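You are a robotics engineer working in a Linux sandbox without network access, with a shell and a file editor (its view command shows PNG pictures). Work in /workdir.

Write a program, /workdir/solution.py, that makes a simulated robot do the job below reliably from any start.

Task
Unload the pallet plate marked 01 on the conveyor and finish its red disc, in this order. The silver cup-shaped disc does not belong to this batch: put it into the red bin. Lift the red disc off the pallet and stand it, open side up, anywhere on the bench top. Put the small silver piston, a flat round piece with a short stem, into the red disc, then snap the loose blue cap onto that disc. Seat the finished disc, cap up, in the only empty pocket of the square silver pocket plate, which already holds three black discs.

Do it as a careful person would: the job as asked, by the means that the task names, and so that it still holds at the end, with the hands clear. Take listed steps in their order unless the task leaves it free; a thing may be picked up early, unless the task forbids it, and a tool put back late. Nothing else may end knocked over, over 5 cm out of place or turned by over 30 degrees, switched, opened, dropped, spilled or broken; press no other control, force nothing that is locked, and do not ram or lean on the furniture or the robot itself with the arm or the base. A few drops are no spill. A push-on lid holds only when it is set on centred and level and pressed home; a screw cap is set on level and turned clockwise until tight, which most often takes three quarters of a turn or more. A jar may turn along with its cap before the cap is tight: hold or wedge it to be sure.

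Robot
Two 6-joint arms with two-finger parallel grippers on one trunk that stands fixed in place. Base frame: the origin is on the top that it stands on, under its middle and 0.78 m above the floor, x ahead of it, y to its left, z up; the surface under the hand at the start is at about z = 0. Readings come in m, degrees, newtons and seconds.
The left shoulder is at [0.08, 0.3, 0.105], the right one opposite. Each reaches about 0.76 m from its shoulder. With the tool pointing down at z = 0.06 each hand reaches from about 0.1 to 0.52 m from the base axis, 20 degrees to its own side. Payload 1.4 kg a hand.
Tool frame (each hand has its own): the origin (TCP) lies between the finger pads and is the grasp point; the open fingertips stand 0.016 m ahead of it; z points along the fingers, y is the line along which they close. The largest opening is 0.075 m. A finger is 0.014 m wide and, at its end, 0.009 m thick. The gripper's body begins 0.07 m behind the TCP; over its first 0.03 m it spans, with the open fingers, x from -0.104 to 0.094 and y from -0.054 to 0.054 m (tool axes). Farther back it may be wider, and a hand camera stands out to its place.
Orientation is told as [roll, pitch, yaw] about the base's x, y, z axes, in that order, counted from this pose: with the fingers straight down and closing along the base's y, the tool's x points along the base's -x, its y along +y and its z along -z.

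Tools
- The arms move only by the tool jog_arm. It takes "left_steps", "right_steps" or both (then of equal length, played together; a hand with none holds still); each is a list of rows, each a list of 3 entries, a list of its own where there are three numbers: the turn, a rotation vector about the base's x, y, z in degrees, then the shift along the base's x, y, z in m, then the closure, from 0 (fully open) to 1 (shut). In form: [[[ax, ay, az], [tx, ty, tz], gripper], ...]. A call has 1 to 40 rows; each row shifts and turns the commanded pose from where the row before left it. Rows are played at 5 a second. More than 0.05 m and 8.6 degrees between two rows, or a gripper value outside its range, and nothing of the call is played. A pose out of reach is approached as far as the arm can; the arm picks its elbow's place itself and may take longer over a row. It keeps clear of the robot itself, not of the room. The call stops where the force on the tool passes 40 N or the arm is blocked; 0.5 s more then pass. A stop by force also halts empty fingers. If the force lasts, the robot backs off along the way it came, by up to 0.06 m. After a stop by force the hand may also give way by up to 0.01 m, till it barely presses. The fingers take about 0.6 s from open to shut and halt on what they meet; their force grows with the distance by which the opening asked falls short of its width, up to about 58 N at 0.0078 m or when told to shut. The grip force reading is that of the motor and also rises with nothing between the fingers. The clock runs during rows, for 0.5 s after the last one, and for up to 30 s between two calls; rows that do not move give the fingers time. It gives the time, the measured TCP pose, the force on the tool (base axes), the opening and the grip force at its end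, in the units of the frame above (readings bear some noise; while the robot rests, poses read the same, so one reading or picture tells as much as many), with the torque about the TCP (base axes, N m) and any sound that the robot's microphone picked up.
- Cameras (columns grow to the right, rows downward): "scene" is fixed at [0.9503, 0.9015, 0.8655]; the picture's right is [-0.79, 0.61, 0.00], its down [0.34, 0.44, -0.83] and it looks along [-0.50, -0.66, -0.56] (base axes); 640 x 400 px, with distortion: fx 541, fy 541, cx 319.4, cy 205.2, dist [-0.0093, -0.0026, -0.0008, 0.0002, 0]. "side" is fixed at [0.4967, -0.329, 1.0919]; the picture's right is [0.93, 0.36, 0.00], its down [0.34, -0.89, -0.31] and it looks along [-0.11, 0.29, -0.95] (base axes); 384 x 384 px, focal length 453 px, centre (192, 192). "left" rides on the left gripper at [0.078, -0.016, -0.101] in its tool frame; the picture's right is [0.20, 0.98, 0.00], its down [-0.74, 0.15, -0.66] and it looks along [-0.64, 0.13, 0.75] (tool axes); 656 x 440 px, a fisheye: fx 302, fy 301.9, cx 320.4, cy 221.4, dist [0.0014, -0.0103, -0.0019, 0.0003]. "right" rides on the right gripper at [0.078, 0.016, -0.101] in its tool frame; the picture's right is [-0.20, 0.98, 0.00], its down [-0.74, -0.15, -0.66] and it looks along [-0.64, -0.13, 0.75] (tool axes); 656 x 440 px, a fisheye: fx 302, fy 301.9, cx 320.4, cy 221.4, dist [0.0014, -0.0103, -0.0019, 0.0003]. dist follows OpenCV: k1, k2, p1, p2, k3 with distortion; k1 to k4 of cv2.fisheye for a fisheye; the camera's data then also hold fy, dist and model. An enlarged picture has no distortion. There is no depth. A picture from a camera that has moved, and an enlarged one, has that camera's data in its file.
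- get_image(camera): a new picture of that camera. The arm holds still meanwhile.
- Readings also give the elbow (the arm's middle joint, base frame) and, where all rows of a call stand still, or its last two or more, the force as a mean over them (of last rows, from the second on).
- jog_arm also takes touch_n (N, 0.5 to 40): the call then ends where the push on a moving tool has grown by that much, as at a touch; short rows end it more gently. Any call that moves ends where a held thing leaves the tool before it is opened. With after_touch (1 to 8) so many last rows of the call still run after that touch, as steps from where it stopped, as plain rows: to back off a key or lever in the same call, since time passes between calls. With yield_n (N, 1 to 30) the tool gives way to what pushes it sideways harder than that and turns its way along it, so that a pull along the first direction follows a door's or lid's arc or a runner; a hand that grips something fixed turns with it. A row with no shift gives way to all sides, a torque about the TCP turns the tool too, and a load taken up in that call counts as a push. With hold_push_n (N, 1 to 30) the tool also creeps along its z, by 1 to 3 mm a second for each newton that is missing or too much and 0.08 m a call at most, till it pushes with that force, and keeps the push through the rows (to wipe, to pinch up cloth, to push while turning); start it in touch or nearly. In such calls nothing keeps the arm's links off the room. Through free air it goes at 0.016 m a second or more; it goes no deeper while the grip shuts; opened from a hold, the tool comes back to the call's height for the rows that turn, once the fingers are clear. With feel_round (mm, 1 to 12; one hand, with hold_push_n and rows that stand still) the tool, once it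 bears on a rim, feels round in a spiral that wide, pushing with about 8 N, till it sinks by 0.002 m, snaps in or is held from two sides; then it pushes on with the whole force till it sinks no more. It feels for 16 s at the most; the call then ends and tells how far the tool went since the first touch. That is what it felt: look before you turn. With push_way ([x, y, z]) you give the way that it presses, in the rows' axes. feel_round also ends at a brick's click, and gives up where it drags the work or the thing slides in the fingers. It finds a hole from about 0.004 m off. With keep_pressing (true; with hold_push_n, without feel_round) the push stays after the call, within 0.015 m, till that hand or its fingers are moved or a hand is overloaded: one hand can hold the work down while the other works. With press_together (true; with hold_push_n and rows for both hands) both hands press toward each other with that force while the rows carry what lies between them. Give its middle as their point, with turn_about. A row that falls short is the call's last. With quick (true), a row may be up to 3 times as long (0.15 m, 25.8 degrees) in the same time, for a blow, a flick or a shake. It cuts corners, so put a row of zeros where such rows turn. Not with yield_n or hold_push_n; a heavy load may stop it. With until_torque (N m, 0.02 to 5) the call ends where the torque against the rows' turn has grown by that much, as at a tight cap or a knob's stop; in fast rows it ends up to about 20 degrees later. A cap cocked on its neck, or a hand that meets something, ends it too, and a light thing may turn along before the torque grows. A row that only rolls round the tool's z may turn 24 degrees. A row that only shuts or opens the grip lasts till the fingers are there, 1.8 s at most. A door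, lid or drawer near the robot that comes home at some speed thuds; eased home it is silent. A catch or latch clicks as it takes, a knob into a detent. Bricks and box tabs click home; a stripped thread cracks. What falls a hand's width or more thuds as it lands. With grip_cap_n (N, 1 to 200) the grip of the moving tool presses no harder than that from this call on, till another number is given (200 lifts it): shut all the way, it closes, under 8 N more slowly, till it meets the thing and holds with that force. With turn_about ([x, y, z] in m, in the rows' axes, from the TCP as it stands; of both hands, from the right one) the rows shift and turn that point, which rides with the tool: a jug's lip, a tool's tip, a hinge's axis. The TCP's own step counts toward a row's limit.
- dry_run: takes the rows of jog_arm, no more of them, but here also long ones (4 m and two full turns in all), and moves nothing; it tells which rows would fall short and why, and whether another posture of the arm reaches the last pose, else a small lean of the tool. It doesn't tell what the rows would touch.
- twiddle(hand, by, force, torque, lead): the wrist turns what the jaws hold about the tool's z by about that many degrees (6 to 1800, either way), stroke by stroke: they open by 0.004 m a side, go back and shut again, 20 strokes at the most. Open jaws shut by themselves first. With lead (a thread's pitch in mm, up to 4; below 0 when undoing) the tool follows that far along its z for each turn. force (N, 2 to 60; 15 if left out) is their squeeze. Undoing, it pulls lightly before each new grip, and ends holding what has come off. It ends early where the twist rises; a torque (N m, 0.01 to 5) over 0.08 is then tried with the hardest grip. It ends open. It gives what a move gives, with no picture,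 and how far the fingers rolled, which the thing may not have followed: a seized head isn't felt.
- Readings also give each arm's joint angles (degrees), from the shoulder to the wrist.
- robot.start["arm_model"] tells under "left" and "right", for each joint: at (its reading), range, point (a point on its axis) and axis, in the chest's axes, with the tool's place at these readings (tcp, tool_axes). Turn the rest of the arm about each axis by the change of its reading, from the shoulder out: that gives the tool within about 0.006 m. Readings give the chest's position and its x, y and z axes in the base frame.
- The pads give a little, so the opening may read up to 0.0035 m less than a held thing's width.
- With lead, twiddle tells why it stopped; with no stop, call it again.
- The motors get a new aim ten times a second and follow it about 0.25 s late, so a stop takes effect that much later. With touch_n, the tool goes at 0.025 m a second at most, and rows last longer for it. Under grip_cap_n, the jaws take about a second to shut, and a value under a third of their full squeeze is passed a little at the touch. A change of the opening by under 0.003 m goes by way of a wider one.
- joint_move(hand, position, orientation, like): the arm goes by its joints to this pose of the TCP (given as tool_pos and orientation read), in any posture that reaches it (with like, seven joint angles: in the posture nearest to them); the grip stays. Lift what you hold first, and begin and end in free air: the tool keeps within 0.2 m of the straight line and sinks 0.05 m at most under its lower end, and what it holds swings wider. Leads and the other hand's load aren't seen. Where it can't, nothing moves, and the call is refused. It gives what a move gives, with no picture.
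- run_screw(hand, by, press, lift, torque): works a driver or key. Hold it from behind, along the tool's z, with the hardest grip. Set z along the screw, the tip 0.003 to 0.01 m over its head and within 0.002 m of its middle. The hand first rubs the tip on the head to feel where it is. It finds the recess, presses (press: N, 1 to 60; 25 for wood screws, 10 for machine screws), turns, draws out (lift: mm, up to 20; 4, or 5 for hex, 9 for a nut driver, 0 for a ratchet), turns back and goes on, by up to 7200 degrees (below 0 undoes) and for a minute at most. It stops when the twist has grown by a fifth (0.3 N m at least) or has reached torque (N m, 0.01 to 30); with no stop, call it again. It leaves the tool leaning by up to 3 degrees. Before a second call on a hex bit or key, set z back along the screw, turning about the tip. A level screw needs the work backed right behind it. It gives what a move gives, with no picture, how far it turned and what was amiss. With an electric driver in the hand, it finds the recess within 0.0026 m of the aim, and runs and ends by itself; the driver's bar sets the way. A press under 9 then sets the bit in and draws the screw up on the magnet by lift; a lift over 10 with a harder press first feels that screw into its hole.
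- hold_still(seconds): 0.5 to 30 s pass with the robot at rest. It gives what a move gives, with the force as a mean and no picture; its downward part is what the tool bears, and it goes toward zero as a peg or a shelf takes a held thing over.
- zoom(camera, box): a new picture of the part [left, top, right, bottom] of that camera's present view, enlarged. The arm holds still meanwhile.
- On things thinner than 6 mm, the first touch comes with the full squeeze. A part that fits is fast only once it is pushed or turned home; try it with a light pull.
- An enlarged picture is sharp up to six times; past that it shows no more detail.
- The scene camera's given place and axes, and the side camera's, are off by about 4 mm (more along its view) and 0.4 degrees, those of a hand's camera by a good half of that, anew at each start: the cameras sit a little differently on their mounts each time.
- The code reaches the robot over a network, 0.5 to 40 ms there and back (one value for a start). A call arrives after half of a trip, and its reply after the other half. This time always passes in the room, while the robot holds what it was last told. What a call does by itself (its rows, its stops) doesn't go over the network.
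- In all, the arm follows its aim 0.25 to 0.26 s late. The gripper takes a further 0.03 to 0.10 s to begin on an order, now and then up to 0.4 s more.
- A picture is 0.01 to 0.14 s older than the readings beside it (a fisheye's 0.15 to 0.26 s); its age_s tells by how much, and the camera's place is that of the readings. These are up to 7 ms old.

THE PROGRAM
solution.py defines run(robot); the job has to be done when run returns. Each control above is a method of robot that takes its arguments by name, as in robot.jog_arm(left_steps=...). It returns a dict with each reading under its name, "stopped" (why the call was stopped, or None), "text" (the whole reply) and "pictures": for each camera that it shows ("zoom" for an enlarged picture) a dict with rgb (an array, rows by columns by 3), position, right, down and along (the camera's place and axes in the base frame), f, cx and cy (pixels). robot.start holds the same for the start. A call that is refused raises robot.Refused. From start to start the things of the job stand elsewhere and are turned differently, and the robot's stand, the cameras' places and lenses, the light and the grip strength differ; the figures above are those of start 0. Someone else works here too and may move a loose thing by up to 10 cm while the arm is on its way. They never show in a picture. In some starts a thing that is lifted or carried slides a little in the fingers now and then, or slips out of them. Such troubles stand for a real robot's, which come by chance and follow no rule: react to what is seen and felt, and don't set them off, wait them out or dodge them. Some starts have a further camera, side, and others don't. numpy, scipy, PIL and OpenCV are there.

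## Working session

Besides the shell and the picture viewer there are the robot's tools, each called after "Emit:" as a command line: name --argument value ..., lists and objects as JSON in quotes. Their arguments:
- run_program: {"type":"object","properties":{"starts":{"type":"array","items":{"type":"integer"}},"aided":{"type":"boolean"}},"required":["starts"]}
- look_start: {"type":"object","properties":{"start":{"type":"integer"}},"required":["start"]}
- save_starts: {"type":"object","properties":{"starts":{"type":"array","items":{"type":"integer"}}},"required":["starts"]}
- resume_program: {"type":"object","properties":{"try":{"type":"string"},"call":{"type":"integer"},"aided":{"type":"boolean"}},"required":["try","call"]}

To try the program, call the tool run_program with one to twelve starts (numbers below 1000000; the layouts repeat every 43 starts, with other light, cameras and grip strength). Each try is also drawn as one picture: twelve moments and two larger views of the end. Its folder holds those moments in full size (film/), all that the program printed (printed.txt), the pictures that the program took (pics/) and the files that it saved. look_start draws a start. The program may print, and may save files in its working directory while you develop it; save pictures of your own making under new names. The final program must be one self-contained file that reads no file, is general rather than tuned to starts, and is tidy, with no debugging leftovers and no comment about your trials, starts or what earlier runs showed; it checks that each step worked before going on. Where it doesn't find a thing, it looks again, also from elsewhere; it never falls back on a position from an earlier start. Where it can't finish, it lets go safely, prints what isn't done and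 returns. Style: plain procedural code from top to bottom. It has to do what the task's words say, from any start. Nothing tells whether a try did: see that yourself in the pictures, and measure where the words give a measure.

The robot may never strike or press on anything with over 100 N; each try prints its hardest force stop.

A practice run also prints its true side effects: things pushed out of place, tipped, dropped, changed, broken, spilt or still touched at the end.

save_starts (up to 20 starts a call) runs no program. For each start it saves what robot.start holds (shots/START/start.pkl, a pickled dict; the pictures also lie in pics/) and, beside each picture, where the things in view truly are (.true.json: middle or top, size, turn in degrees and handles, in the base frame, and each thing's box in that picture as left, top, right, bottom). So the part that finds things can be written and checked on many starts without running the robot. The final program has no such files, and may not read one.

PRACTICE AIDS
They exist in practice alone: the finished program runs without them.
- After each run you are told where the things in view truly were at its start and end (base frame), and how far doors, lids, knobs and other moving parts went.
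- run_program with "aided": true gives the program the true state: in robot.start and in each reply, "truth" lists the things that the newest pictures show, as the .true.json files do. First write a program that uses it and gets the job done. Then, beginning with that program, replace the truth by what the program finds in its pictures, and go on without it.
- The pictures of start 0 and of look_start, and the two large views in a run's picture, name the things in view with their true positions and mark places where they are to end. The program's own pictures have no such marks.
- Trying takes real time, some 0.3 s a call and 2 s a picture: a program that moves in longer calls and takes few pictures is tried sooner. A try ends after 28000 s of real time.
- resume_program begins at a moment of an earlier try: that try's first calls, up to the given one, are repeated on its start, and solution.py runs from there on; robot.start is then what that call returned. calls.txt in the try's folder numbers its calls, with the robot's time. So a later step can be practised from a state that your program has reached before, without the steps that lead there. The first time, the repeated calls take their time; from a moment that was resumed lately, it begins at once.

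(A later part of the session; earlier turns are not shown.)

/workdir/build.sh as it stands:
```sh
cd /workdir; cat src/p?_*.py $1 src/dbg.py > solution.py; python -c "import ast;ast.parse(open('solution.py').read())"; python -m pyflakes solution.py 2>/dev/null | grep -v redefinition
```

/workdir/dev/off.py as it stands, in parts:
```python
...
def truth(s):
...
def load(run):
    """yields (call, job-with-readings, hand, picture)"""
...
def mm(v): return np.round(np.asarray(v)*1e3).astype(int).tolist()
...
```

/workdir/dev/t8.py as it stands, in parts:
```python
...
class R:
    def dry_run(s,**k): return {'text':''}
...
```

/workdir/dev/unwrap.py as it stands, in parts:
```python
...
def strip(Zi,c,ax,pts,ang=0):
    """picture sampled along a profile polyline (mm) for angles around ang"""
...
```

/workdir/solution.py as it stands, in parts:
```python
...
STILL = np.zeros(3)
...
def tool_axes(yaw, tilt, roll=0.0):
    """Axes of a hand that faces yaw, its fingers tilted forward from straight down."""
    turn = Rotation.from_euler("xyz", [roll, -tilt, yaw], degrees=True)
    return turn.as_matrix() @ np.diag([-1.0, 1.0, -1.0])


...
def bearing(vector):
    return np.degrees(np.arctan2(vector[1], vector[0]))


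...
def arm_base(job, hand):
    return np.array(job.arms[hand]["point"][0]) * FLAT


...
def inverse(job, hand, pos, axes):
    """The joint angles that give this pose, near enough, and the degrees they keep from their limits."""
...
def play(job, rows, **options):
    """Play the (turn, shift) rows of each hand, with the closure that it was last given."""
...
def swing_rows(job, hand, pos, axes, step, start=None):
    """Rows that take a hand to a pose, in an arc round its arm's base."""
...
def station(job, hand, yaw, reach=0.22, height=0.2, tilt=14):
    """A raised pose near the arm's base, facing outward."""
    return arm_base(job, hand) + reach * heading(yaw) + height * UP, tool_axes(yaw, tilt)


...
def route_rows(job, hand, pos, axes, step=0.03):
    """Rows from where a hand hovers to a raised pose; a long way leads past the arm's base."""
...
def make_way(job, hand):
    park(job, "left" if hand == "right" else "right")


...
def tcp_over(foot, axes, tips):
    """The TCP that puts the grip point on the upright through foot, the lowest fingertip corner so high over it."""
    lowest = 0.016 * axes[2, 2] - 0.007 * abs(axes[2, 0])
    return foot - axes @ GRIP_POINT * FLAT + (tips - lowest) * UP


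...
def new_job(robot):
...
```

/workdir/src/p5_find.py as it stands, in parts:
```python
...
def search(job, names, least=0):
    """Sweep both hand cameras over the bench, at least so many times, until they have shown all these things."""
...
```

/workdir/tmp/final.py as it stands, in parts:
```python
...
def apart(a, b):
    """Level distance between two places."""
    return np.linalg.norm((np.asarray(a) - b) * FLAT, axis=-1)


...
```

View /workdir/runs/051_start125/film.png

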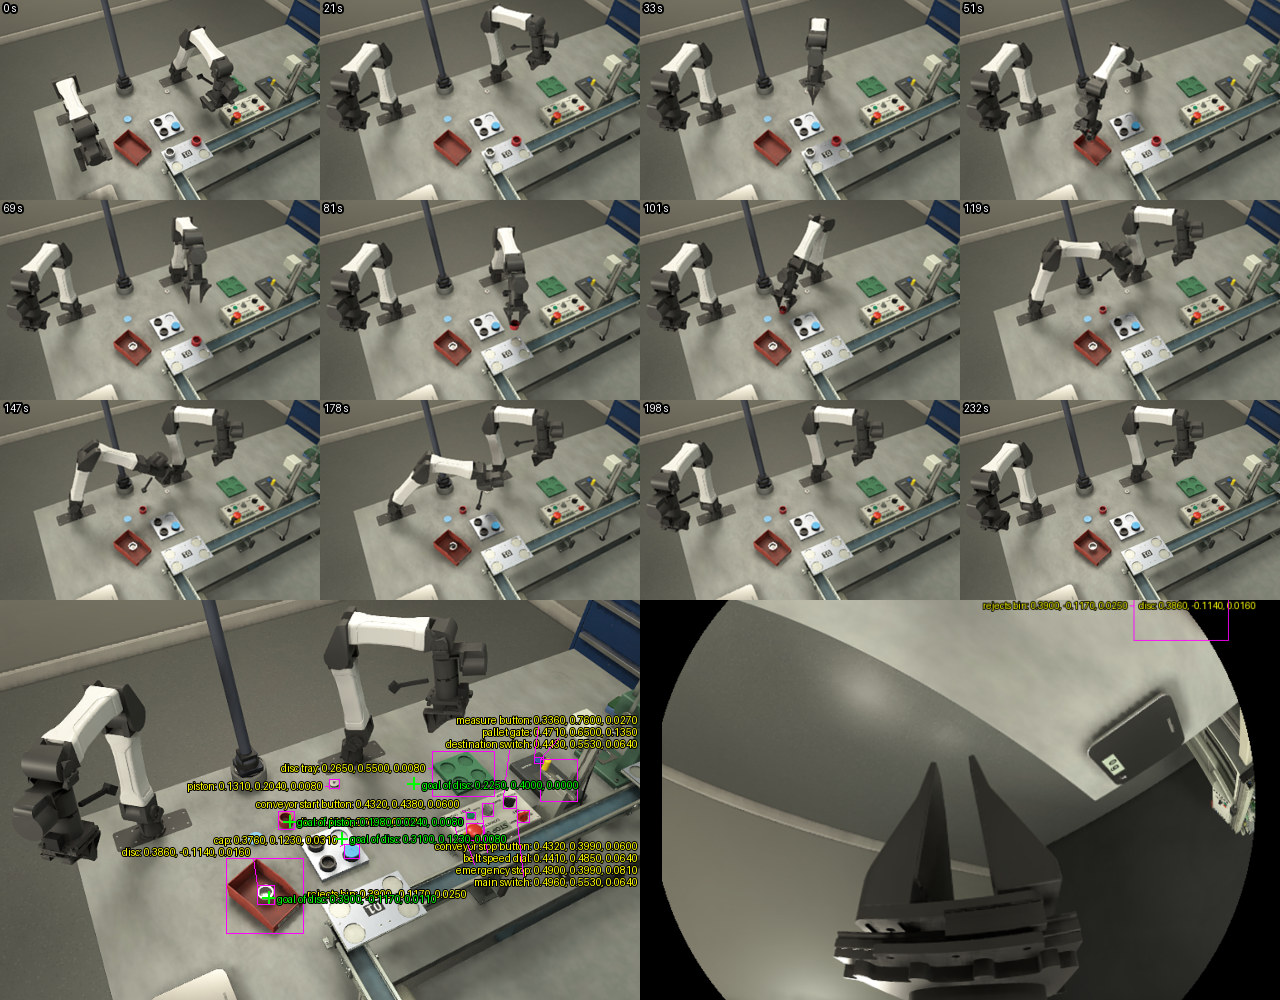

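```bash
cd /workdir; for d in runs/*; do s=${d##*start}; m=$((s%43)); if [ $m = 39 ] || [ $m = 38 ]; then echo $m $d; fi; done; python dev/sum.py 04 | grep -E "start(39|82|38|81) " | cut -c1-500; python - <<'EOF'
exec(open('dev/off.py').read())
for s in range(43):
    T=truth(s)
    print(s, mm(T['piston'][:2]), mm(T['cap'][:2]), 'dist to left base %.3f right %.3f'%(apart(T['piston'],[.08,.3,0]),apart(T['cap'],[.08,-.3,0])), end=' | ' if s%2==0 else '\n')
EOF
```

```text
38 runs/015_start38
39 runs/026_start39
39 runs/027_start39
39 runs/028_start39
38 runs/035_start38
39 runs/035_start39
39 runs/039_start82
38 runs/046_start81
38 runs/051_start124
39 runs/051_start125
046_start81 12:DISCARD 43:STAND down 69:INSERT tip8 118:SNAP cap5.1T 156:SEAT pk[-0.3,-1.3,3.7]4.441 | 193 calls 360s
0 [416, 50] [250, -242] dist to left base 0.419 right 0.180 | 1 [404, 262] [433, -70] dist to left base 0.326 right 0.421
2 [278, 37] [250, -249] dist to left base 0.329 right 0.177 | 3 [414, 201] [447, -220] dist to left base 0.348 right 0.376
4 [257, 314] [250, -107] dist to left base 0.178 right 0.257 | 5 [206, 74] [197, -120] dist to left base 0.259 right 0.215
6 [244, 232] [250, -27] dist to left base 0.178 right 0.322 | 7 [396, 220] [426, -120] dist to left base 0.326 right 0.390
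8 [420, 160] [250, -171] dist to left base 0.368 right 0.213 | 9 [256, 392] [189, -20] dist to left base 0.199 right 0.300
10 [339, 340] [250, -35] dist to left base 0.262 right 0.315 | 11 [331, 123] [305, -170] dist to left base 0.307 right 0.260
12 [185, 92] [200, -97] dist to left base 0.233 right 0.236 | 13 [302, 264] [389, -120] dist to left base 0.225 right 0.358
14 [213, 172] [200, -202] dist to left base 0.185 right 0.155 | 15 [410, 185] [313, -120] dist to left base 0.349 right 0.294
16 [330, 368] [250, -22] dist to left base 0.259 right 0.326 | 17 [162, 93] [250, -202] dist to left base 0.223 right 0.196
18 [391, 197] [307, -70] dist to left base 0.328 right 0.323 | 19 [223, 121] [250, -199] dist to left base 0.229 right 0.198
20 [116, 122] [116, -120] dist to left base 0.182 right 0.184 | 21 [175, 226] [250, -144] dist to left base 0.120 right 0.231
22 [204, 166] [288, -120] dist to left base 0.183 right 0.275 | 23 [377, 104] [250, -167] dist to left base 0.356 right 0.216
24 [301, 234] [366, -120] dist to left base 0.231 right 0.338 | 25 [357, 55] [250, -214] dist to left base 0.370 right 0.191
26 [278, 121] [250, -152] dist to left base 0.267 right 0.225 | 27 [221, -58] [192, -420] dist to left base 0.385 right 0.164
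28 [318, 94] [250, -172] dist to left base 0.315 right 0.213 | 29 [426, 139] [417, -120] dist to left base 0.382 right 0.382
30 [355, 267] [250, -171] dist to left base 0.277 right 0.213 | 31 [392, 299] [250, 12] dist to left base 0.312 right 0.355
32 [386, 242] [420, -70] dist to left base 0.311 right 0.410 | 33 [401, 16] [250, -289] dist to left base 0.429 right 0.170
34 [309, 63] [250, -303] dist to left base 0.330 right 0.170 | 35 [173, 200] [250, -179] dist to left base 0.137 right 0.209
36 [458, 97] [427, -120] dist to left base 0.429 right 0.391 | 37 [226, 4] [250, -245] dist to left base 0.330 right 0.179
38 [238, 316] [250, -27] dist to left base 0.159 right 0.322 | 39 [131, 204] [213, -70] dist to left base 0.109 right 0.266
40 [246, 9] [250, -167] dist to left base 0.335 right 0.216 | 41 [338, 160] [399, -70] dist to left base 0.294 right 0.393
42 [225, 159] [200, -19] dist to left base 0.202 right 0.306 | 
```

```bash
cd /workdir; python dev/ov.py runs/051_start125 19,100,115,124 2 1 2>&1 | tail -3; sed -n 120,135p runs/051_start125/out.txt | cut -c1-300; grep -n "plan" runs/051_start124/out.txt | sed -n 8,30p | cut -c1-200
```

```text
4
126       # right hand out of reach, approached as far as the arm can: row 1 (row 1: the arm would meet the robot's body; short by 0.011 m and 0.0 degrees)
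126 BUMP piston
128 ===== insert_piston
129       # right hand would fall short: row 2, 3, 4 (row 2: the arm would meet the other arm; short by 0.007 m and 4.0 degrees; no clear posture reaches the last pose from here)
130 plan right 20 [15, 0] 6.645 6.543 BLOCKED
131       # right hand would fall short: row 3, 4, 5 (row 3: the arm would meet the other arm; short by 0.01 m and 12.0 degrees; no clear posture reaches the last pose from here)
132 plan right 25 [-45, 0] 7.372 7.233 BLOCKED
134       # left hand would fall short: row 9, 10, 11 (row 9: the arm would meet the robot's body; short by 0.008 m and 0.0 degrees; no clear posture reaches the last pose from here)
135 plan left 25 [-45, 0] 7.327 7.203 BLOCKED
136       # right hand would fall short: row 13 (row 13: the arm would meet the robot's body; short by 0.032 m and 0.0 degrees; no clear posture reaches the last pose from here)
137 plan right 25 [45, 0] 7.603 7.464 BLOCKED
138       # right hand would fall short: row 12 (row 12: the arm would meet the robot's body; short by 0.03 m and 0.0 degrees; no clear posture reaches the last pose from here)
139 plan right 35 [15, 15] 8.226 7.947 BLOCKED
140       # left hand would fall short: row 9, 10, 11 (row 9: the arm would meet the robot's body; short by 0.017 m and 0.0 degrees; no clear posture reaches the last pose from here)
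141 plan left 20 [60, 0] 8.682 8.588 BLOCKED
142       # right hand would fall short: row 9, 10, 11 (row 9: the arm would meet the other arm; short by 0.015 m and 0.0 degrees; no clear posture reaches the last pose from here)
52:50 plan right 50 [0] 0.329 0.119 
64:73 plan left 5 [-15, -15] 0.465 0.273 
68:78 plan left 35 [60, -30] 0.581 0.321 
75:90 plan left 35 [-30] 0.26 0.14 BLOCKED
77:91 plan left 35 [-45] 1.583 1.463 BLOCKED
79:92 plan left 35 [-30] 4.54 4.42 BLOCKED
81:93 plan left 35 [-45] 5.863 5.743 BLOCKED
82:94 plan left 35 [30] 8.112 7.992 
95:118 plan left 10 [0] 0.084 0.054 
99:122 plan left 10 [0] 0.084 0.054 
103:124 plan left 15 [0, 0] 0.124 0.076 
107:129 plan left 15 [0, 0] 0.124 0.076 
113:145 plan left 15 [0] 0.048 0.048 
148:173 plan left 15 [0] 0.066 0.066 
153:177 plan left 20 [0] 0.133 0.103 
154:179 plan left 15 [0, 0] 0.117 0.052 
158:184 plan left 15 [0, 0] 0.117 0.052 
162:194 plan left 15 [0] 0.065 0.065 
```

View /workdir/tmp/a.png

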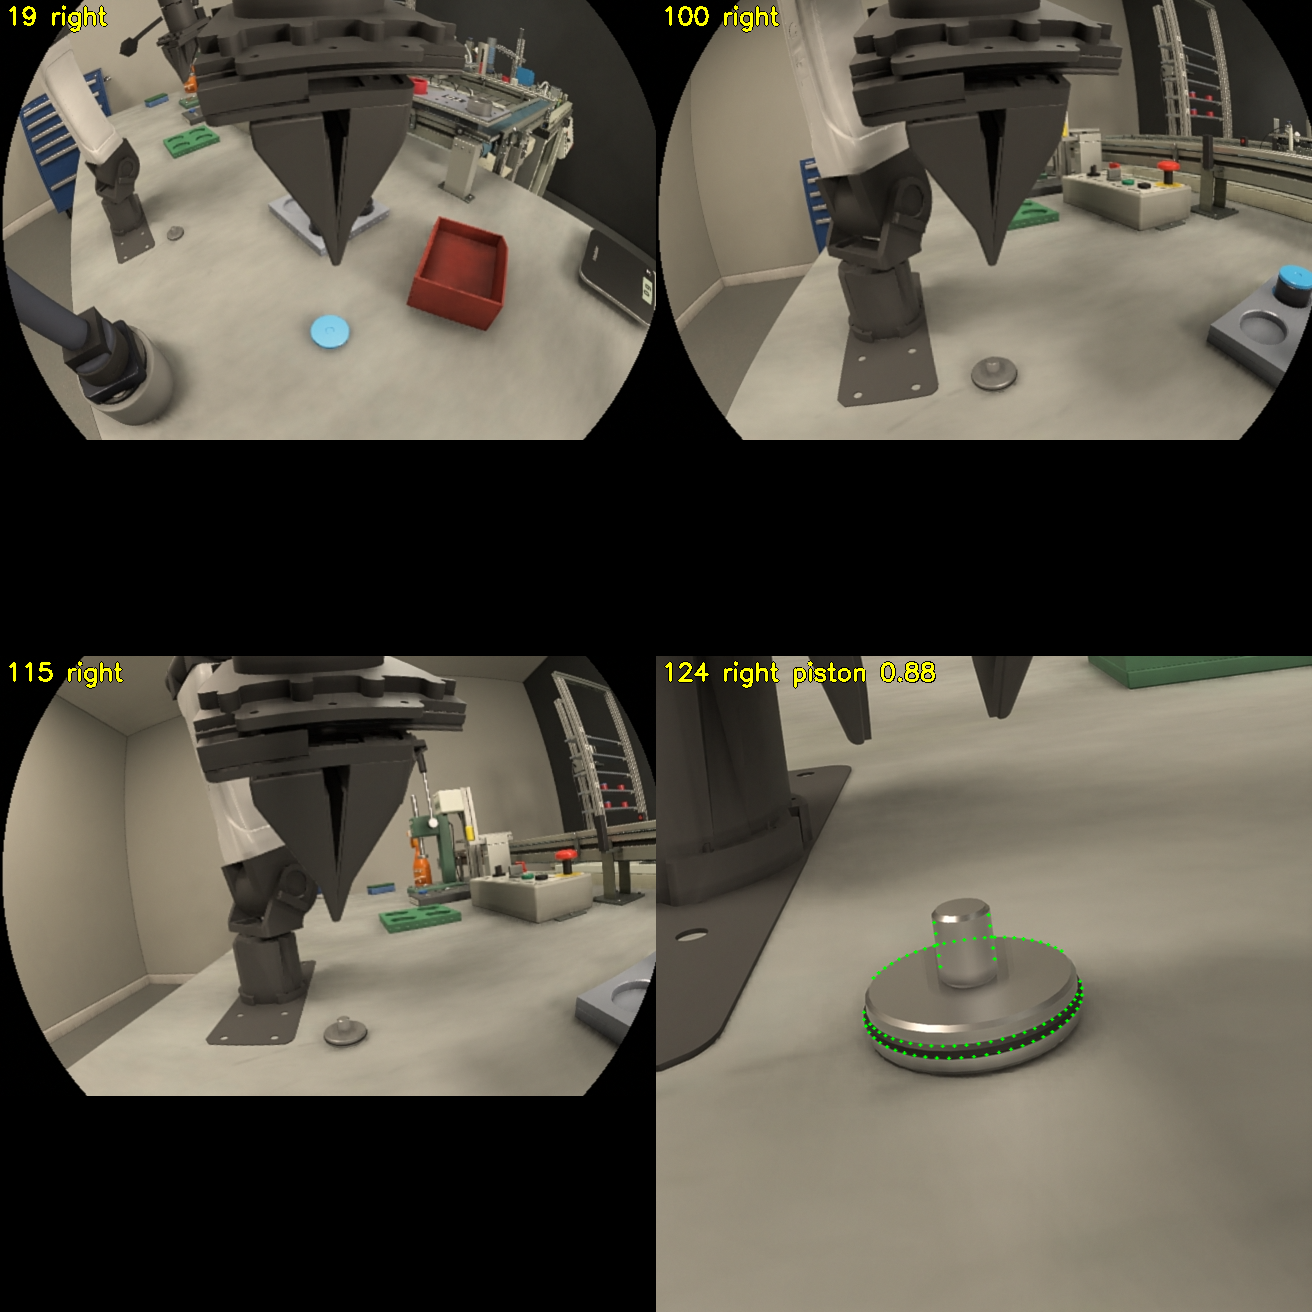

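```bash
cd /workdir; for r in 028_start39 035_start39 039_start82; do echo == $r; awk '/insert_piston/{f=1} f{print} /gripped piston/{if(f)exit}' runs/$r/out.txt | cut -c1-200 | head -40; done; echo; sed -n 60,100p runs/051_start124/out.txt | cut -c1-260
```

```text
== 028_start39
74 ===== insert_piston
75       # left hand would fall short: row 5, 6, 7, 8 (row 5: the arm would meet the robot's body; short by 0.008 m and 4.0 degrees; no clear posture reaches the last pose from here; it does with the 
76 plan left 5 [60, 0] 0.382 0.257 BLOCKED
77       # left hand would fall short: row 5, 6, 7, 8 (row 5: the arm would meet the robot's body; short by 0.012 m and 5.0 degrees; no clear posture reaches the last pose from here)
78 plan left 15 [-75, 0] 0.484 0.418 BLOCKED
80       # right hand would fall short: row 12 (row 12: the arm would meet the robot's body; short by 0.039 m and 0.0 degrees; no clear posture reaches the last pose from here)
81 plan right 30 [30, 0] 0.418 0.2 BLOCKED
82       # right hand would fall short: row 13 (row 13: the arm would meet the robot's body; short by 0.018 m and 0.0 degrees; no clear posture reaches the last pose from here)
83 plan right 30 [60, 0] 0.573 0.355 BLOCKED
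84       # right hand would fall short: row 11 (row 11: the arm would meet the robot's body; short by 0.041 m and 0.0 degrees; no clear posture reaches the last pose from here)
85 plan right 35 [0, -30] 0.693 0.412 BLOCKED
86       # left hand would fall short: row 8, 9, 10 (row 8: the arm would meet the robot's body; short by 0.011 m and 0.0 degrees; no clear posture reaches the last pose from here; it does with the to
87 plan left 15 [45, 0] 0.982 0.916 BLOCKED
88       # left hand would fall short: row 8, 9, 10 (row 8: the arm would meet the robot's body; short by 0.016 m and 0.0 degrees; no clear posture reaches the last pose from here)
89 plan left 15 [-45, 0] 1.035 0.969 BLOCKED
90       # left hand would fall short: row 9, 10, 11, 12 (row 9: joint 4 at its end (1 is at the shoulder); short by 0.016 m and 1.0 degrees; no clear posture reaches the last pose from here)
91 plan left 5 [90, 0] 1.061 0.935 
92       # left hand out of reach, approached as far as the arm can: row 28 (row 28: joint 4 at its end (1 is at the shoulder); short by 0.009 m and 0.0 degrees)
93       # left hand out of reach, approached as far as the arm can: row 1 (row 1: the arm would meet the robot's body; short by 0.008 m and 0.0 degrees)
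94 confirm left piston [126.9, 208.1, 1.4] [(0.83, [150.0, 213.0, 0.0])]
95    fit l piston 0.727 [148.7, 211.6, -2.1] ax [2.8, 0.5] d [-1.1, -1.0, -2.1] err [18, 8, -2] 0
95      -> [149.1, 211.2, -0.8] offset [0.0, -0.3, 0.0, -0.5, -3.9, -0.0, -1.0]
96       # left hand would fall short: row 1, 2, 3, 4 (row 1: the arm would meet the robot's body; short by 0.011 m and 17.0 degrees; no clear posture reaches the last pose from here; it does with the
97 plan left 10 [45, 0] 0.291 0.195 BLOCKED
98       # left hand would fall short: row 1, 2, 3, 4, 5, 6, 7, 8, 9 (row 1: the arm would meet the robot's body; short by 0.003 m and 20.0 degrees; no clear posture reaches the last pose from here)
99 plan left 20 [-75, 0] 0.483 0.388 BLOCKED
102 plan right 30 [30, 0] 0.428 0.21 
104 confirm right piston [149.1, 211.2, -0.8] [(0.71, [120.0, 216.0, 0.0])]
105    fit r piston 0.898 [124.1, 205.5, 7.9] ax [-0.3, -0.6] d [4.3, -10.4, 7.9] err [-7, 1, 8] 0
105      -> [128.4, 211.2, 1.0] offset [0.0, 1.1, 0.0, 0.5, 1.4, 2.8, 0.3]
107       # left hand would fall short: row 9, 10, 11, 12 (row 9: the arm would meet the robot's body; short by 0.021 m and 1.0 degrees; no clear posture reaches the last pose from here)
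108 plan left 5 [90, 0] 0.585 0.459 BLOCKED
109       # right hand would fall short: row 9, 10, 11, 12 (row 9: the arm would meet the robot's body; short by 0.014 m and 0.0 degrees; no clear posture reaches the last pose from here)
110 plan right 30 [-30, 15] 0.829 0.583 BLOCKED
111       # right hand would fall short: row 11 (row 11: the arm would meet the other arm; short by 0.064 m and 0.0 degrees; no clear posture reaches the last pose from here)
112 plan right 20 [-15, 0] 1.693 1.538 BLOCKED
113       # left hand would fall short: row 9, 10, 11, 12 (row 9: the arm would meet the robot's body; short by 0.02 m and 18.0 degrees; no clear posture reaches the last pose from here)
114 plan left 5 [-90, 0] 1.577 1.451 BLOCKED
115       # left hand would fall short: row 8, 9, 10, 11 (row 8: the arm would meet the robot's body; short by 0.015 m and 11.0 degrees; no clear posture reaches the last pose from here)
116 plan left 5 [-60, 0] 1.718 1.592 BLOCKED
== 035_start39
74 ===== insert_piston
75       # left hand would fall short: row 9 (row 9: the arm would meet the robot's body; short by 0.051 m and 0.0 degrees; no clear posture reaches the last pose from here; it does with the tool turn
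76 plan left 5 [60, 0] 0.35 0.224 BLOCKED
77       # left hand would fall short: row 6, 9 (row 6: joint 4 at its end (1 is at the shoulder); short by 0.004 m and 3.0 degrees; no clear posture reaches the last pose from here)
78 plan left 15 [-75, 0] 0.411 0.345 
79       # left hand out of reach, approached as far as the arm can: row 19 (row 19: joint 4 at its end (1 is at the shoulder); short by 0.004 m and 2.0 degrees)
81 confirm left piston [126.1, 208.6, 1.5] [(0.77, [150.0, 199.0, 0.0])]
82    fit l piston 0.932 [152.4, 201.6, 1.4] ax [-0.4, -2.3] d [2.5, 2.6, 1.4] err [21, -2, 1] 0
82      -> [151.8, 202.4, 0.3] offset [0.0, -0.2, 0.0, -0.8, -4.4, -0.6, -1.2]
83       # left hand would fall short: row 3, 4, 5, 6, 7, 8 (row 3: the arm would meet the robot's body; short by 0.002 m and 10.0 degrees; another posture of the arm reaches the last pose)
84       # left hand would fall short: row 1 (row 1: joint 4 at its end (1 is at the shoulder); short by 0.005 m and 0.0 degrees; another posture of the arm reaches the last pose)
84 plan left 10 [45, 0] 0.283 0.188 BLOCKED
85       # left hand would fall short: row 4 (row 4: the arm would meet the robot's body; short by 0.023 m and 0.0 degrees; no clear posture reaches the last pose from here; it does with the tool turn
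86       # left hand would fall short: row 1 (row 1: joint 4 at its end (1 is at the shoulder); short by 0.005 m and 0.0 degrees; another posture of the arm reaches the last pose)
86 plan left 15 [-45, 0] 0.393 0.328 BLOCKED
87       # left hand would fall short: row 3 (row 3: the arm would meet the robot's body; short by 0.032 m and 0.0 degrees; no clear posture reaches the last pose from here; it does with the tool turn
88       # left hand would fall short: row 1 (row 1: joint 4 at its end (1 is at the shoulder); short by 0.005 m and 0.0 degrees; another posture of the arm reaches the last pose)
88 plan left 25 [-75, 0] 0.448 0.323 BLOCKED
89       # left hand would fall short: row 3, 4, 5, 6, 7, 8, 9 (row 3: the arm would meet the robot's body; short by 0.002 m and 12.0 degrees; another posture of the arm reaches the last pose)
90       # left hand would fall short: row 1 (row 1: joint 4 at its end (1 is at the shoulder); short by 0.005 m and 0.0 degrees; another posture of the arm reaches the last pose)
90 plan left 5 [75, 0] 0.526 0.401 BLOCKED
91       # left hand would fall short: row 1, 2, 3, 4, 5, 6, 7, 8, 9, 10 (row 1: joint 4 at its end (1 is at the shoulder); short by 0.001 m and 6.0 degrees; no clear posture reaches the last pose fro
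92       # left hand would fall short: row 1 (row 1: joint 4 at its end (1 is at the shoulder); short by 0.005 m and 0.0 degrees; another posture of the arm reaches the last pose)
92 plan left 5 [105, 0] 0.916 0.79 
93       # left hand out of reach, approached as far as the arm can: row 1 (row 1: joint 4 at its end (1 is at the shoulder); short by 0.005 m and 0.0 degrees)
94       # right hand would fall short: row 7, 8, 9, 10 (row 7: the arm would meet the other arm; short by 0.045 m and 0.0 degrees; no clear posture reaches the last pose from here)
94 plan right 20 [0] 0.203 0.173 BLOCKED
95       # left hand out of reach, approached as far as the arm can: row 1 (row 1: joint 4 at its end (1 is at the shoulder); short by 0.005 m and 0.0 degrees)
96       # right hand would fall short: row 9, 10, 11, 12 (row 9: the arm would meet the other arm; short by 0.042 m and 0.0 degrees; no clear posture reaches the last pose from here; it does with the
96 plan right 25 [45] 0.318 0.258 BLOCKED
97       # left hand out of reach, approached as far as the arm can: row 1 (row 1: joint 4 at its end (1 is at the shoulder); short by 0.003 m and 0.0 degrees)
98       # right hand would fall short: row 10, 11, 12 (row 10: the arm would meet the other arm; short by 0.016 m and 0.0 degrees; no clear posture reaches the last pose from here; it does with the t
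98 plan right 50 [0] 0.397 0.187 BLOCKED
100 plan right 50 [30] 0.572 0.362 
102 confirm right piston [151.8, 202.4, 0.3] [(0.6, [115.0, 225.0, 0.0])]
103    fit r piston 0.886 [123.7, 205.1, 7.8] ax [-0.1, -0.6] d [8.6, -19.9, 7.8] err [-7, 1, 8] 0
103      -> [128.6, 203.3, 1.4] offset [0.0, 0.3, 0.0, 1.1, 2.4, 3.4, 0.6]
104 plan right 45 [15] 0.354 0.174 
107    fit r piston 0.864 [125.2, 202.8, 4.7] ax [-0.2, -0.4] d [-3.5, -0.5, 3.4] err [-6, -1, 5] 0
107      -> [124.0, 202.4, 0.5] offset [0.0, 0.8, 0.0, 1.1, 2.3, 3.1, 0.4]
== 039_start82
76 ===== insert_piston
78       # right hand would fall short: row 12 (row 12: the arm would meet the robot's body; short by 0.039 m and 0.0 degrees; no clear posture reaches the last pose from here)
79 plan right 35 [15, -15] 0.424 0.163 BLOCKED
80       # right hand would fall short: row 13 (row 13: the arm would meet the robot's body; short by 0.014 m and 0.0 degrees; no clear posture reaches the last pose from here)
81 plan right 35 [60, -15] 0.548 0.287 BLOCKED
82       # left hand would fall short: row 9, 10, 11 (row 9: the arm would meet the robot's body; short by 0.01 m and 0.0 degrees; no clear posture reaches the last pose from here)
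83 plan left 5 [60, 0] 0.971 0.848 BLOCKED
84       # right hand would fall short: row 12 (row 12: the arm would meet the robot's body; short by 0.039 m and 0.0 degrees; no clear posture reaches the last pose from here)
85 plan right 35 [-15, -15] 0.835 0.574 BLOCKED
86       # left hand would fall short: row 9, 10, 11 (row 9: the arm would meet the robot's body; short by 0.013 m and 0.0 degrees; no clear posture reaches the last pose from here)
87 plan left 10 [-60, 0] 1.034 0.941 BLOCKED
88       # right hand would fall short: row 12 (row 12: the arm would meet the robot's body; short by 0.039 m and 0.0 degrees; no clear posture reaches the last pose from here)
89 plan right 30 [30, 0] 1.273 1.052 BLOCKED
90       # left hand would fall short: row 9, 10 (row 9: the arm would meet the robot's body; short by 0.003 m and 0.0 degrees; no clear posture reaches the last pose from here; it does with the tool 
91 plan left 15 [45, 0] 1.592 1.529 BLOCKED
92       # right hand would fall short: row 10, 11, 12 (row 10: the arm would meet the other arm; short by 0.009 m and 0.0 degrees; no clear posture reaches the last pose from here)
93 plan right 20 [-30, 0] 1.453 1.35 BLOCKED
94       # left hand would fall short: row 10, 11, 12 (row 10: the arm would meet the robot's body; short by 0.016 m and 0.0 degrees; no clear posture reaches the last pose from here)
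95 plan left 15 [-75, 0] 1.899 1.837 BLOCKED
96       # left hand would fall short: row 10, 11, 12 (row 10: the arm would meet the robot's body; short by 0.011 m and 0.0 degrees; no clear posture reaches the last pose from here)
97 plan left 5 [75, 0] 1.982 1.859 BLOCKED
98       # left hand would fall short: row 8, 9, 10 (row 8: the arm would meet the robot's body; short by 0.004 m and 0.0 degrees; no clear posture reaches the last pose from here)
99 plan left 20 [-45, 0] 2.293 2.2 BLOCKED
100       # right hand would fall short: row 13 (row 13: the arm would meet the robot's body; short by 0.036 m and 0.0 degrees; no clear posture reaches the last pose from here)
101 plan right 30 [45, 0] 2.198 1.978 BLOCKED
102       # right hand would fall short: row 10, 11, 12, 13 (row 10: the arm would meet the robot's body; short by 0.1 m and 0.0 degrees; no clear posture reaches the last pose from here)
103 plan right 30 [-60, 0] 2.33 2.11 BLOCKED
104       # right hand would fall short: row 12 (row 12: the arm would meet the robot's body; short by 0.04 m and 0.0 degrees; no clear posture reaches the last pose from here)
105 plan right 35 [0, -15] 2.341 2.081 BLOCKED
106       # right hand would fall short: row 9, 10, 11, 12 (row 9: the arm would meet the robot's body; short by 0.029 m and 0.0 degrees; no clear posture reaches the last pose from here)
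107 plan right 35 [-30, -15] 2.904 2.643 BLOCKED
108       # left hand would fall short: row 8, 9, 10 (row 8: the arm would meet the robot's body; short by 0.004 m and 0.0 degrees; no clear posture reaches the last pose from here)
109 plan left 5 [-45, 0] 3.239 3.116 BLOCKED
110       # right hand would fall short: row 13 (row 13: the arm would meet the robot's body; short by 0.018 m and 0.0 degrees; no clear posture reaches the last pose from here)
111 plan right 30 [60, 0] 3.307 3.087 BLOCKED
112       # left hand would fall short: row 9, 10, 11 (row 9: the arm would meet the robot's body; short by 0.004 m and 0.0 degrees; no clear posture reaches the last pose from here; it does with the 
113 plan left 5 [45, 0] 3.514 3.391 BLOCKED
114       # left hand would fall short: row 10, 11, 12 (row 10: the arm would meet the robot's body; short by 0.013 m and 0.0 degrees; no clear posture reaches the last pose from here)
115 plan left 5 [-75, 0] 3.661 3.539 BLOCKED
116       # right hand would fall short: row 10, 11, 12, 13 (row 10: the arm would meet the robot's body; short by 0.069 m and 0.0 degrees; no clear posture reaches the last pose from here)

66 set down [230.9, 133.6, 2.7]
69    fit r red disc 1.0 [230.9, 133.0, 5.6] ax [0.4, -0.4] d [2.9, 5.0, 5.6] err [-4, 7, 6] 0
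69      -> [229.9, 129.3, 0.8] offset [0.0, -0.1, 0.0, 0.8, 1.2, -0.9, 0.4]
70 ===== insert_piston
73 plan left 5 [-15, -15] 0.465 0.273 
75 confirm left piston [242.9, 325.3, -1.9] [(0.7, [243.0, 321.0, 0.0])]
76    fit l piston 0.917 [241.2, 321.3, 0.4] ax [0.1, 0.1] d [-1.4, 0.4, 0.4] err [3, 5, 0] 0
76      -> [241.4, 321.3, 0.1] offset [0.0, -0.5, 0.0, -0.6, -0.2, 0.7, -0.1]
78 plan left 35 [60, -30] 0.581 0.321 
81    fit l piston 0.932 [242.4, 323.0, 2.8] ax [0.9, -0.6] d [1.1, 1.6, 2.7] err [4, 7, 3] 0
81      -> [242.0, 322.3, 0.3] offset [0.0, -0.6, 0.0, 0.0, -0.9, 0.5, -0.2]
83       # stopped in row 14 (left hand): the force on the tool changed by as much as was asked; the commanded pose now lies on the row's line, as far along as the tool got
83 touch at 1.663
87 gripped piston 0.006 [9.1, -0.0, 24.4]
90       # left hand would fall short: row 3, 4, 5, 6, 7, 8 (row 3: the arm would meet the robot's body; short by 0.002 m and 3.0 degrees; another posture of the arm reaches the last pose)
90 plan left 35 [-30] 0.26 0.14 BLOCKED
91       # left hand would fall short: row 4, 5, 6, 7, 8, 9, 10 (row 4: the arm would meet the robot's body; short by 0.014 m and 22.0 degrees; another posture of the arm reaches the last pose)
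91 plan left 35 [-45] 1.583 1.463 BLOCKED
92       # left hand would fall short: row 3, 4, 5, 6, 7, 8 (row 3: the arm would meet the robot's body; short by 0.002 m and 3.0 degrees; another posture of the arm reaches the last pose)
92 plan left 35 [-30] 4.54 4.42 BLOCKED
93       # left hand would fall short: row 4, 5, 6, 7, 8, 9, 10 (row 4: the arm would meet the robot's body; short by 0.014 m and 22.0 degrees; another posture of the arm reaches the last pose)
93 plan left 35 [-45] 5.863 5.743 BLOCKED
94 plan left 35 [30] 8.112 7.992 
96 confirm left red disc [229.9, 129.3, 0.8] [(0.94, [249.0, 127.0, -1.0])]
97    fit l red disc 0.992 [246.1, 128.1, 1.6] ax [0.0, -0.6] d [-2.8, 1.5, 2.9] err [11, 2, 2] 0
97      -> [245.6, 128.3, 0.7] offset [0.0, -0.7, 0.0, 0.3, -0.9, 0.5, 0.4]
99    fit l held piston 0.906 [245.4, 127.4, 46.4] ax [-19.9, 5.1] d [-0.4, 0.4, -1.5] err [11, 0, 8] 21
99    fit l red disc 0.992 [245.0, 126.6, 1.9] ax [-0.2, 0.0] d [-0.7, -1.6, 1.2] err [10, 1, 2] 0
99      -> [243.9, 128.2, 0.3] offset [0.0, -0.9, 0.0, 0.5, -0.7, 0.5, 0.6]
99 line up [0.5, 0.9, 43.6] lean 20.796
112 levelled [-14.1, 3.0, -3.1] 0.069
113 tip_piston_in sunk 9.962
113    TRUE [('disc', [0.459, -0.097, 0.016], 0), ('disc', [0.221, 0.129, 0.013], 0), ('piston', [0.221, 0.129, 0.024], 1)]
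115 opened 0.0
115 LOST piston 0.0
118 plan left 10 [0] 0.084 0.054 
120 confirm left red disc [229.0, 133.2, 0.3] [(-0.0, [227.0, 133.0, 0.0])]
121    fit l red disc 0.947 [227.0, 133.9, -0.3] ax [-0.7, -0.3] d [-0.1, 1.1, -0.3] err [6, 5, 0] 0
121      -> [225.7, 133.4, -0.1] offset [0.0, -0.9, 0.0, 0.5, -0.5, 0.2, 0.6]
122 plan left 10 [0] 0.084 0.054 
122 inside 1.027 0.723 0.133
```

```bash
cd /workdir; cat > src/s1.py <<'EOF'


def run(robot):
    import re, pickle
    job = new_job(robot)
    out = []
    xs = np.arange(0.18, 0.089, -0.005)
    for hand in ("right", "left"):
        make_way(job, hand)
        start = station(job, hand, 45 if hand == "right" else -45, 0.3, 0.15)
        play(job, {hand: route_rows(job, hand, *start)})
        for y in (0.19, 0.204, 0.218):
            for twist in range(-120, 121, 20):
                for tilt in (range(15, 76, 10) if hand == "right" else range(-35, 46, 10)):
                    yaw = bearing(np.array([0.131, y, 0]) - arm_base(job, hand)) + twist
                    axes = tool_axes(yaw, tilt)
                    feet = [np.array([x, y, 0]) for x in xs]
                    ok = [inverse(job, hand, tcp_over(f, axes, 0.004), axes)[1] > 0 for f in feet]
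                    if not ok[9] or (hand == "right" and abs(twist) > 80):
                        continue
                    first = tcp_over(feet[0], axes, 0.004)
                    rows = swing_rows(job, hand, first, axes, 0.15)
                    n = len(rows)
                    rows += [(STILL, np.array([-0.005, 0, 0]))] * (len(xs) - 1)
                    for closure in ((0.0, 0.8) if y == 0.204 and hand == "right" else (0.8,)):
                        steps = [[np.degrees(t).tolist(), b.tolist(), closure] for t, b in rows]
                        text = robot.r.dry_run(**{hand + "_steps": steps})["text"]
                        out.append((hand, y, twist, tilt, closure, n, text))
    pickle.dump(out, open("dry.pkl", "wb"))
EOF
sh build.sh src/s1.py; tail -5 solution.py | cut -c1-80
```

```text
    say('   fit',view.hand[0],tag,s.fit,s.foot,'ax',np.degrees(s.axis[:2]).round
    keep('fit',name=name,label=tag,fit=s.fit,px=outline(view,SHAPES[name].edges,
def tru(*names):
    r=_RB[0].L[-1][2].get('truth') or []
    say('   TRUE',[(t['name'],t['centre'],t['tilt']) for t in r if t['name'] in 
```

Emit:
run_program --starts '[125]' --aided true

```text
start 125: the program ran to its end; ended at 25 s after 533 calls; force stops 0; side effects: none; picture: runs/052_start125/film.png
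truly, at the start (base frame, m): disc middle [0.564, -0.015, 0.161], turned 0.0 degrees; rejects bin middle [0.39, -0.117, 0.025], turned 22.0 degrees; disc middle [0.564, 0.111, 0.161], turned 0.0 degrees; work bench top [0.225, 0.4, 0.0], turned 0.0 degrees; piston middle [0.131, 0.204, 0.008], turned -79.0 degrees; silver plate second pocket top [0.31, 0.123, 0.008], turned 0.0 degrees; conveyor stop button middle [0.432, 0.399, 0.06], slid to -0.0 (shut 0.0, open 0.004); emergency stop middle [0.49, 0.399, 0.081], slid to 0.0 (shut 0.0, open 0.008); conveyor start button middle [0.432, 0.438, 0.06], slid to -0.0 (shut 0.0, open 0.004); cap middle [0.376, 0.123, 0.031], turned 0.0 degrees; belt speed dial middle [0.441, 0.485, 0.064], turned to 0.0 degrees (shut -45.0, open 45.0); disc middle [0.376, 0.123, 0.019], turned 0.0 degrees; parts scale middle [0.588, -0.35, 0.009], turned 0.0 degrees; pocket plate middle [0.343, 0.09, 0.008], turned 0.0 degrees; disc middle [0.376, 0.057, 0.019], turned 0.0 degrees; destination switch middle [0.443, 0.553, 0.064], turned to -45.0 degrees (shut -45.0, open 45.0)
truly, at the end (base frame, m): disc middle [0.564, -0.015, 0.161], turned 0.0 degrees; rejects bin middle [0.39, -0.117, 0.025], turned 22.0 degrees; disc middle [0.564, 0.111, 0.161], turned 0.0 degrees; work bench top [0.225, 0.4, 0.0], turned 0.0 degrees; piston middle [0.131, 0.204, 0.008], turned -79.0 degrees; silver plate second pocket top [0.31, 0.123, 0.008], turned 0.0 degrees; disc middle [0.31, 0.057, 0.019], turned 0.0 degrees; pocket plate middle [0.343, 0.09, 0.008], turned 0.0 degrees; cap middle [0.376, 0.123, 0.031], turned 0.0 degrees; disc middle [0.376, 0.057, 0.019], turned 0.0 degrees; disc middle [0.376, 0.123, 0.019], turned 0.0 degrees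; cap middle [0.213, -0.07, 0.004], turned 0.0 degrees; pallet plate middle [0.595, 0.048, 0.13], turned 0.0 degrees; conveyor stop button middle [0.432, 0.399, 0.06], slid to -0.0 (shut 0.0, open 0.004); emergency stop middle [0.49, 0.399, 0.081], slid to 0.0 (shut 0.0, open 0.008); conveyor start button middle [0.432, 0.438, 0.06], slid to -0.0 (shut 0.0, open 0.004)
truly, parts that move: conveyor stop button slides from 0 (shut) to 4 (open) mm: -0 at the start, -0 to -0 on the way, -0 at the end; emergency stop slides from 0 (shut) to 8 (open) mm: 0 at the start, 0 to 0 on the way, 0 at the end; conveyor start button slides from 0 (shut) to 4 (open) mm: -0 at the start, -0 to -0 on the way, -0 at the end; belt speed dial turns from -45 (shut) to 45 (open) degrees: 0 at the start, 0 to 0 on the way, 0 at the end; destination switch turns from -45 (shut) to 45 (open) degrees: -45 at the start, -45 to -45 on the way, -45 at the end; parts scale tare button slides from 0 (shut) to 2 (open) mm: -0 at the start, -0 to -0 on the way, -0 at the end; pallet gate slides from 0 (shut) to 24 (open) mm: 0 at the start, 0 to 0 on the way, 0 at the end; main switch turns from 0 (shut) to 90 (open) degrees: 90 at the start, 90 to 90 on the way, 90 at the end
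```

```bash
cd /workdir; cat > tmp/t2.py <<'EOF'
import pickle,re,numpy as np,sys
D=pickle.load(open(sys.argv[1]+'/dry.pkl','rb'))
print(D[5][-1][:600])
T={}
for hand,y,twist,tilt,cl,n,text in D:
    m=re.search(r'fall short: row ([\d, ]+)',text)
    bad=set(int(x) for x in m.group(1).replace(' ','').strip(',').split(',')) if m else set()
    good=[180-5*i for i in range(19) if n+i not in bad]
    why=re.search(r'\(row \d+: (.*?);',text)
    w=(why.group(1) if why else '')
    w='b' if 'body' in w else 'o' if 'other' in w else 'j' if 'joint' in w else ' '
    T[hand,y,cl,twist,tilt]=(min(good) if good else 999,w)
for hand in('right','left'):
  for y in(.19,.204,.218):
    for cl in(0.0,0.8):
        ks=[k for k in T if k[:3]==(hand,y,cl)]
        if not ks: continue
        tw=sorted({k[3] for k in ks}); ti=sorted({k[4] for k in ks})
        print(hand,y,cl,'\n tilt\\twist',' '.join('%5d'%t for t in tw))
        for t in ti: print('%10d '%t,' '.join('%4d%s'%T[hand,y,cl,w,t] if (hand,y,cl,w,t) in T else '     ' for w in tw))
EOF
python tmp/t2.py runs/052_start125
```

```text
right hand would fall short: row 5, 6, 7, 8, 9, 10, 11, 12, 13, 14, 15, 16, 17, 18, 19, 20, 21, 22, 23 (row 5: the arm would meet the other arm; short by 0.032 m and 6.0 degrees; no clear posture reaches the last pose from here)
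right 0.19 0.8 
 tilt\twist   -80   -60   -40   -20     0    20    40    60    80
        15   125b  145b  160b  160b  170o  165b  160b  150o  170o
        25   145o  155b  165b  160b  155b  165b  150b  130o  155o
        35   999b  165b  175b  160b  155b  150b  120b  105o  125o
        45   999b  180b  175b  160b  150b  140b   90    95b  110b
        55   999o  999b  180b  155b  145b  135b   90    90   105j
        65   999o  999b  180b  155b  145b  120b   90    90   100j
        75         999b  999b  160b  140b   90    90    90       
right 0.204 0.0 
 tilt\twist   -80   -60   -40   -20     0    20    40    60    80
        15   140o  145b  160b  165b  175o  999o  170b  155b  999j
        25   150o  150b  170b  165b  175o  165b  165b  140b  160j
        35   999b  165o  175b  165b  160b  160b  145b  115b  140j
        45   999b  180b  999b  165b  155b  150b  135b   95o  120j
        55   999o  999b  999b  165b  155b  145b  125b   90   105j
        65         999b  999b  165b  155b  145b  115b   90       
        75         999b  999b  165b  150b  135b   90    90       
right 0.204 0.8 
 tilt\twist   -80   -60   -40   -20     0    20    40    60    80
        15   140o  145b  160b  165b  175o  999o  170b  155b  999j
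        25   150o  150b  170b  165b  175o  165b  165b  140b  160j
        35   999b  165o  175b  165b  160b  160b  145b  115b  140j
        45   999b  180b  999b  165b  155b  150b  135b   95o  120j
        55   999o  999b  999b  165b  155b  145b  125b   90   105j
        65         999b  999b  165b  155b  145b  115b   90       
        75         999b  999b  165b  150b  135b   90    90       
right 0.218 0.8 
 tilt\twist   -80   -60   -40   -20     0    20    40    60
        15               155   170b  175o  999o  999       
        25         165o  165b  170b  175o  180o  170b  150b
        35         999b  175b  175b  170o  165b  155b  135b
        45   999b  999o  999b  175b  160b  160b  150b  130b
        55         999b  999b  175b  160b  155b  145b  120b
        65         999b  999b  175b  160b  150b  135b  110b
        75         999b  999b  175b  160b  145b  130b  100b
left 0.19 0.8 
 tilt\twist  -120  -100   -80   -60   -40   -20     0    20    40    60    80   100   120
       -35   999b  999b  175b  155b  130b   90    90    90    90   100b  120b  135b  150b
       -25   999b  999b  175b  155b  135b   90    90    90    90   105b  120b  140b  150b
       -15   999b  999b  170b  155b  145b  135b   90    90    95b  105b  125b  140b  155b
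        -5   999b  999b  170b  155b  150b  160b  170b   90   100b  110b  130b  150b  155b
         5   999j  170b  165b  155b  155b  170b  999b  999b  105b  120b  135b  155b  155b
        15         165b  160b  155b  160b  175b  999b  999b  115b  130b  145b  160b      
        25         999j  160b  155b  160b  175b  999b  999b  130b  135b  155b  165b      
        35               150j  150b  160b  999b  999b  999b  999b  145b  165b            
        45                     150b  160b  999b  999b  999b  999b  160b                  
left 0.204 0.8 
 tilt\twist  -120  -100   -80   -60   -40   -20     0    20    40    60    80   100   120
       -35   999b  999b  180b  160b  145b  105b   90    90    90   100b  120b  135b  150b
       -25   999b  999b  180b  165b  150b  120b   90    90    90   105b  120b  140b  155b
       -15   999b  999b  180b  165b  155b  150b  150b   90    95b  110b  130b  145b  155b
        -5   999b  999b  180b  165b  160b  170b  180b   90   100b  125b  140b  150b  160b
         5   999j  170b  170b  160b  165b  180b  999b  999b  115b  135b  145b  155b  160b
        15         165b  170b  160b  165b  999b  999b  999b  130b  145b  150b  160b      
        25               165b  155b  165b  999b  999b  999b  150b  155b  155b  165b      
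        35               155j  155b  165b  999b  999b  999b  999b  155b  165b            
        45                     155b  170b  999b        999b  999b  180b                  
left 0.218 0.8 
 tilt\twist  -120  -100   -80   -60   -40   -20     0    20    40    60    80   100   120
       -35   999b  999b  999b  165b  150b  130b   95b   90    90   100b  120b  145b  155b
       -25   999b  999b  999b  165b  155b  135b  105b   90    90   110b  130b  150b  160b
       -15   999b  999b  999b  165b  160b  165b  165b   90    95b  120b  140b  155b  165b
        -5   999b  999b  999b  165b  165b  175b  999b  170b  110b  135b  150b  155b  165b
         5   999b  175b  175b  165b  165b  999b  999b  999b  125b  145b  160b  160b  170b
        15         175b  170b  165b  165b  999b  999b  999b  140b  155b  165b  160b      
        25               170b  165b  170b  999b  999b  999b  160b  165b  165b  170b      
        35                     165b  170b  999b  999b  999b  999b  170b  165b            
        45                           175b  999b        999b  999b                        
```

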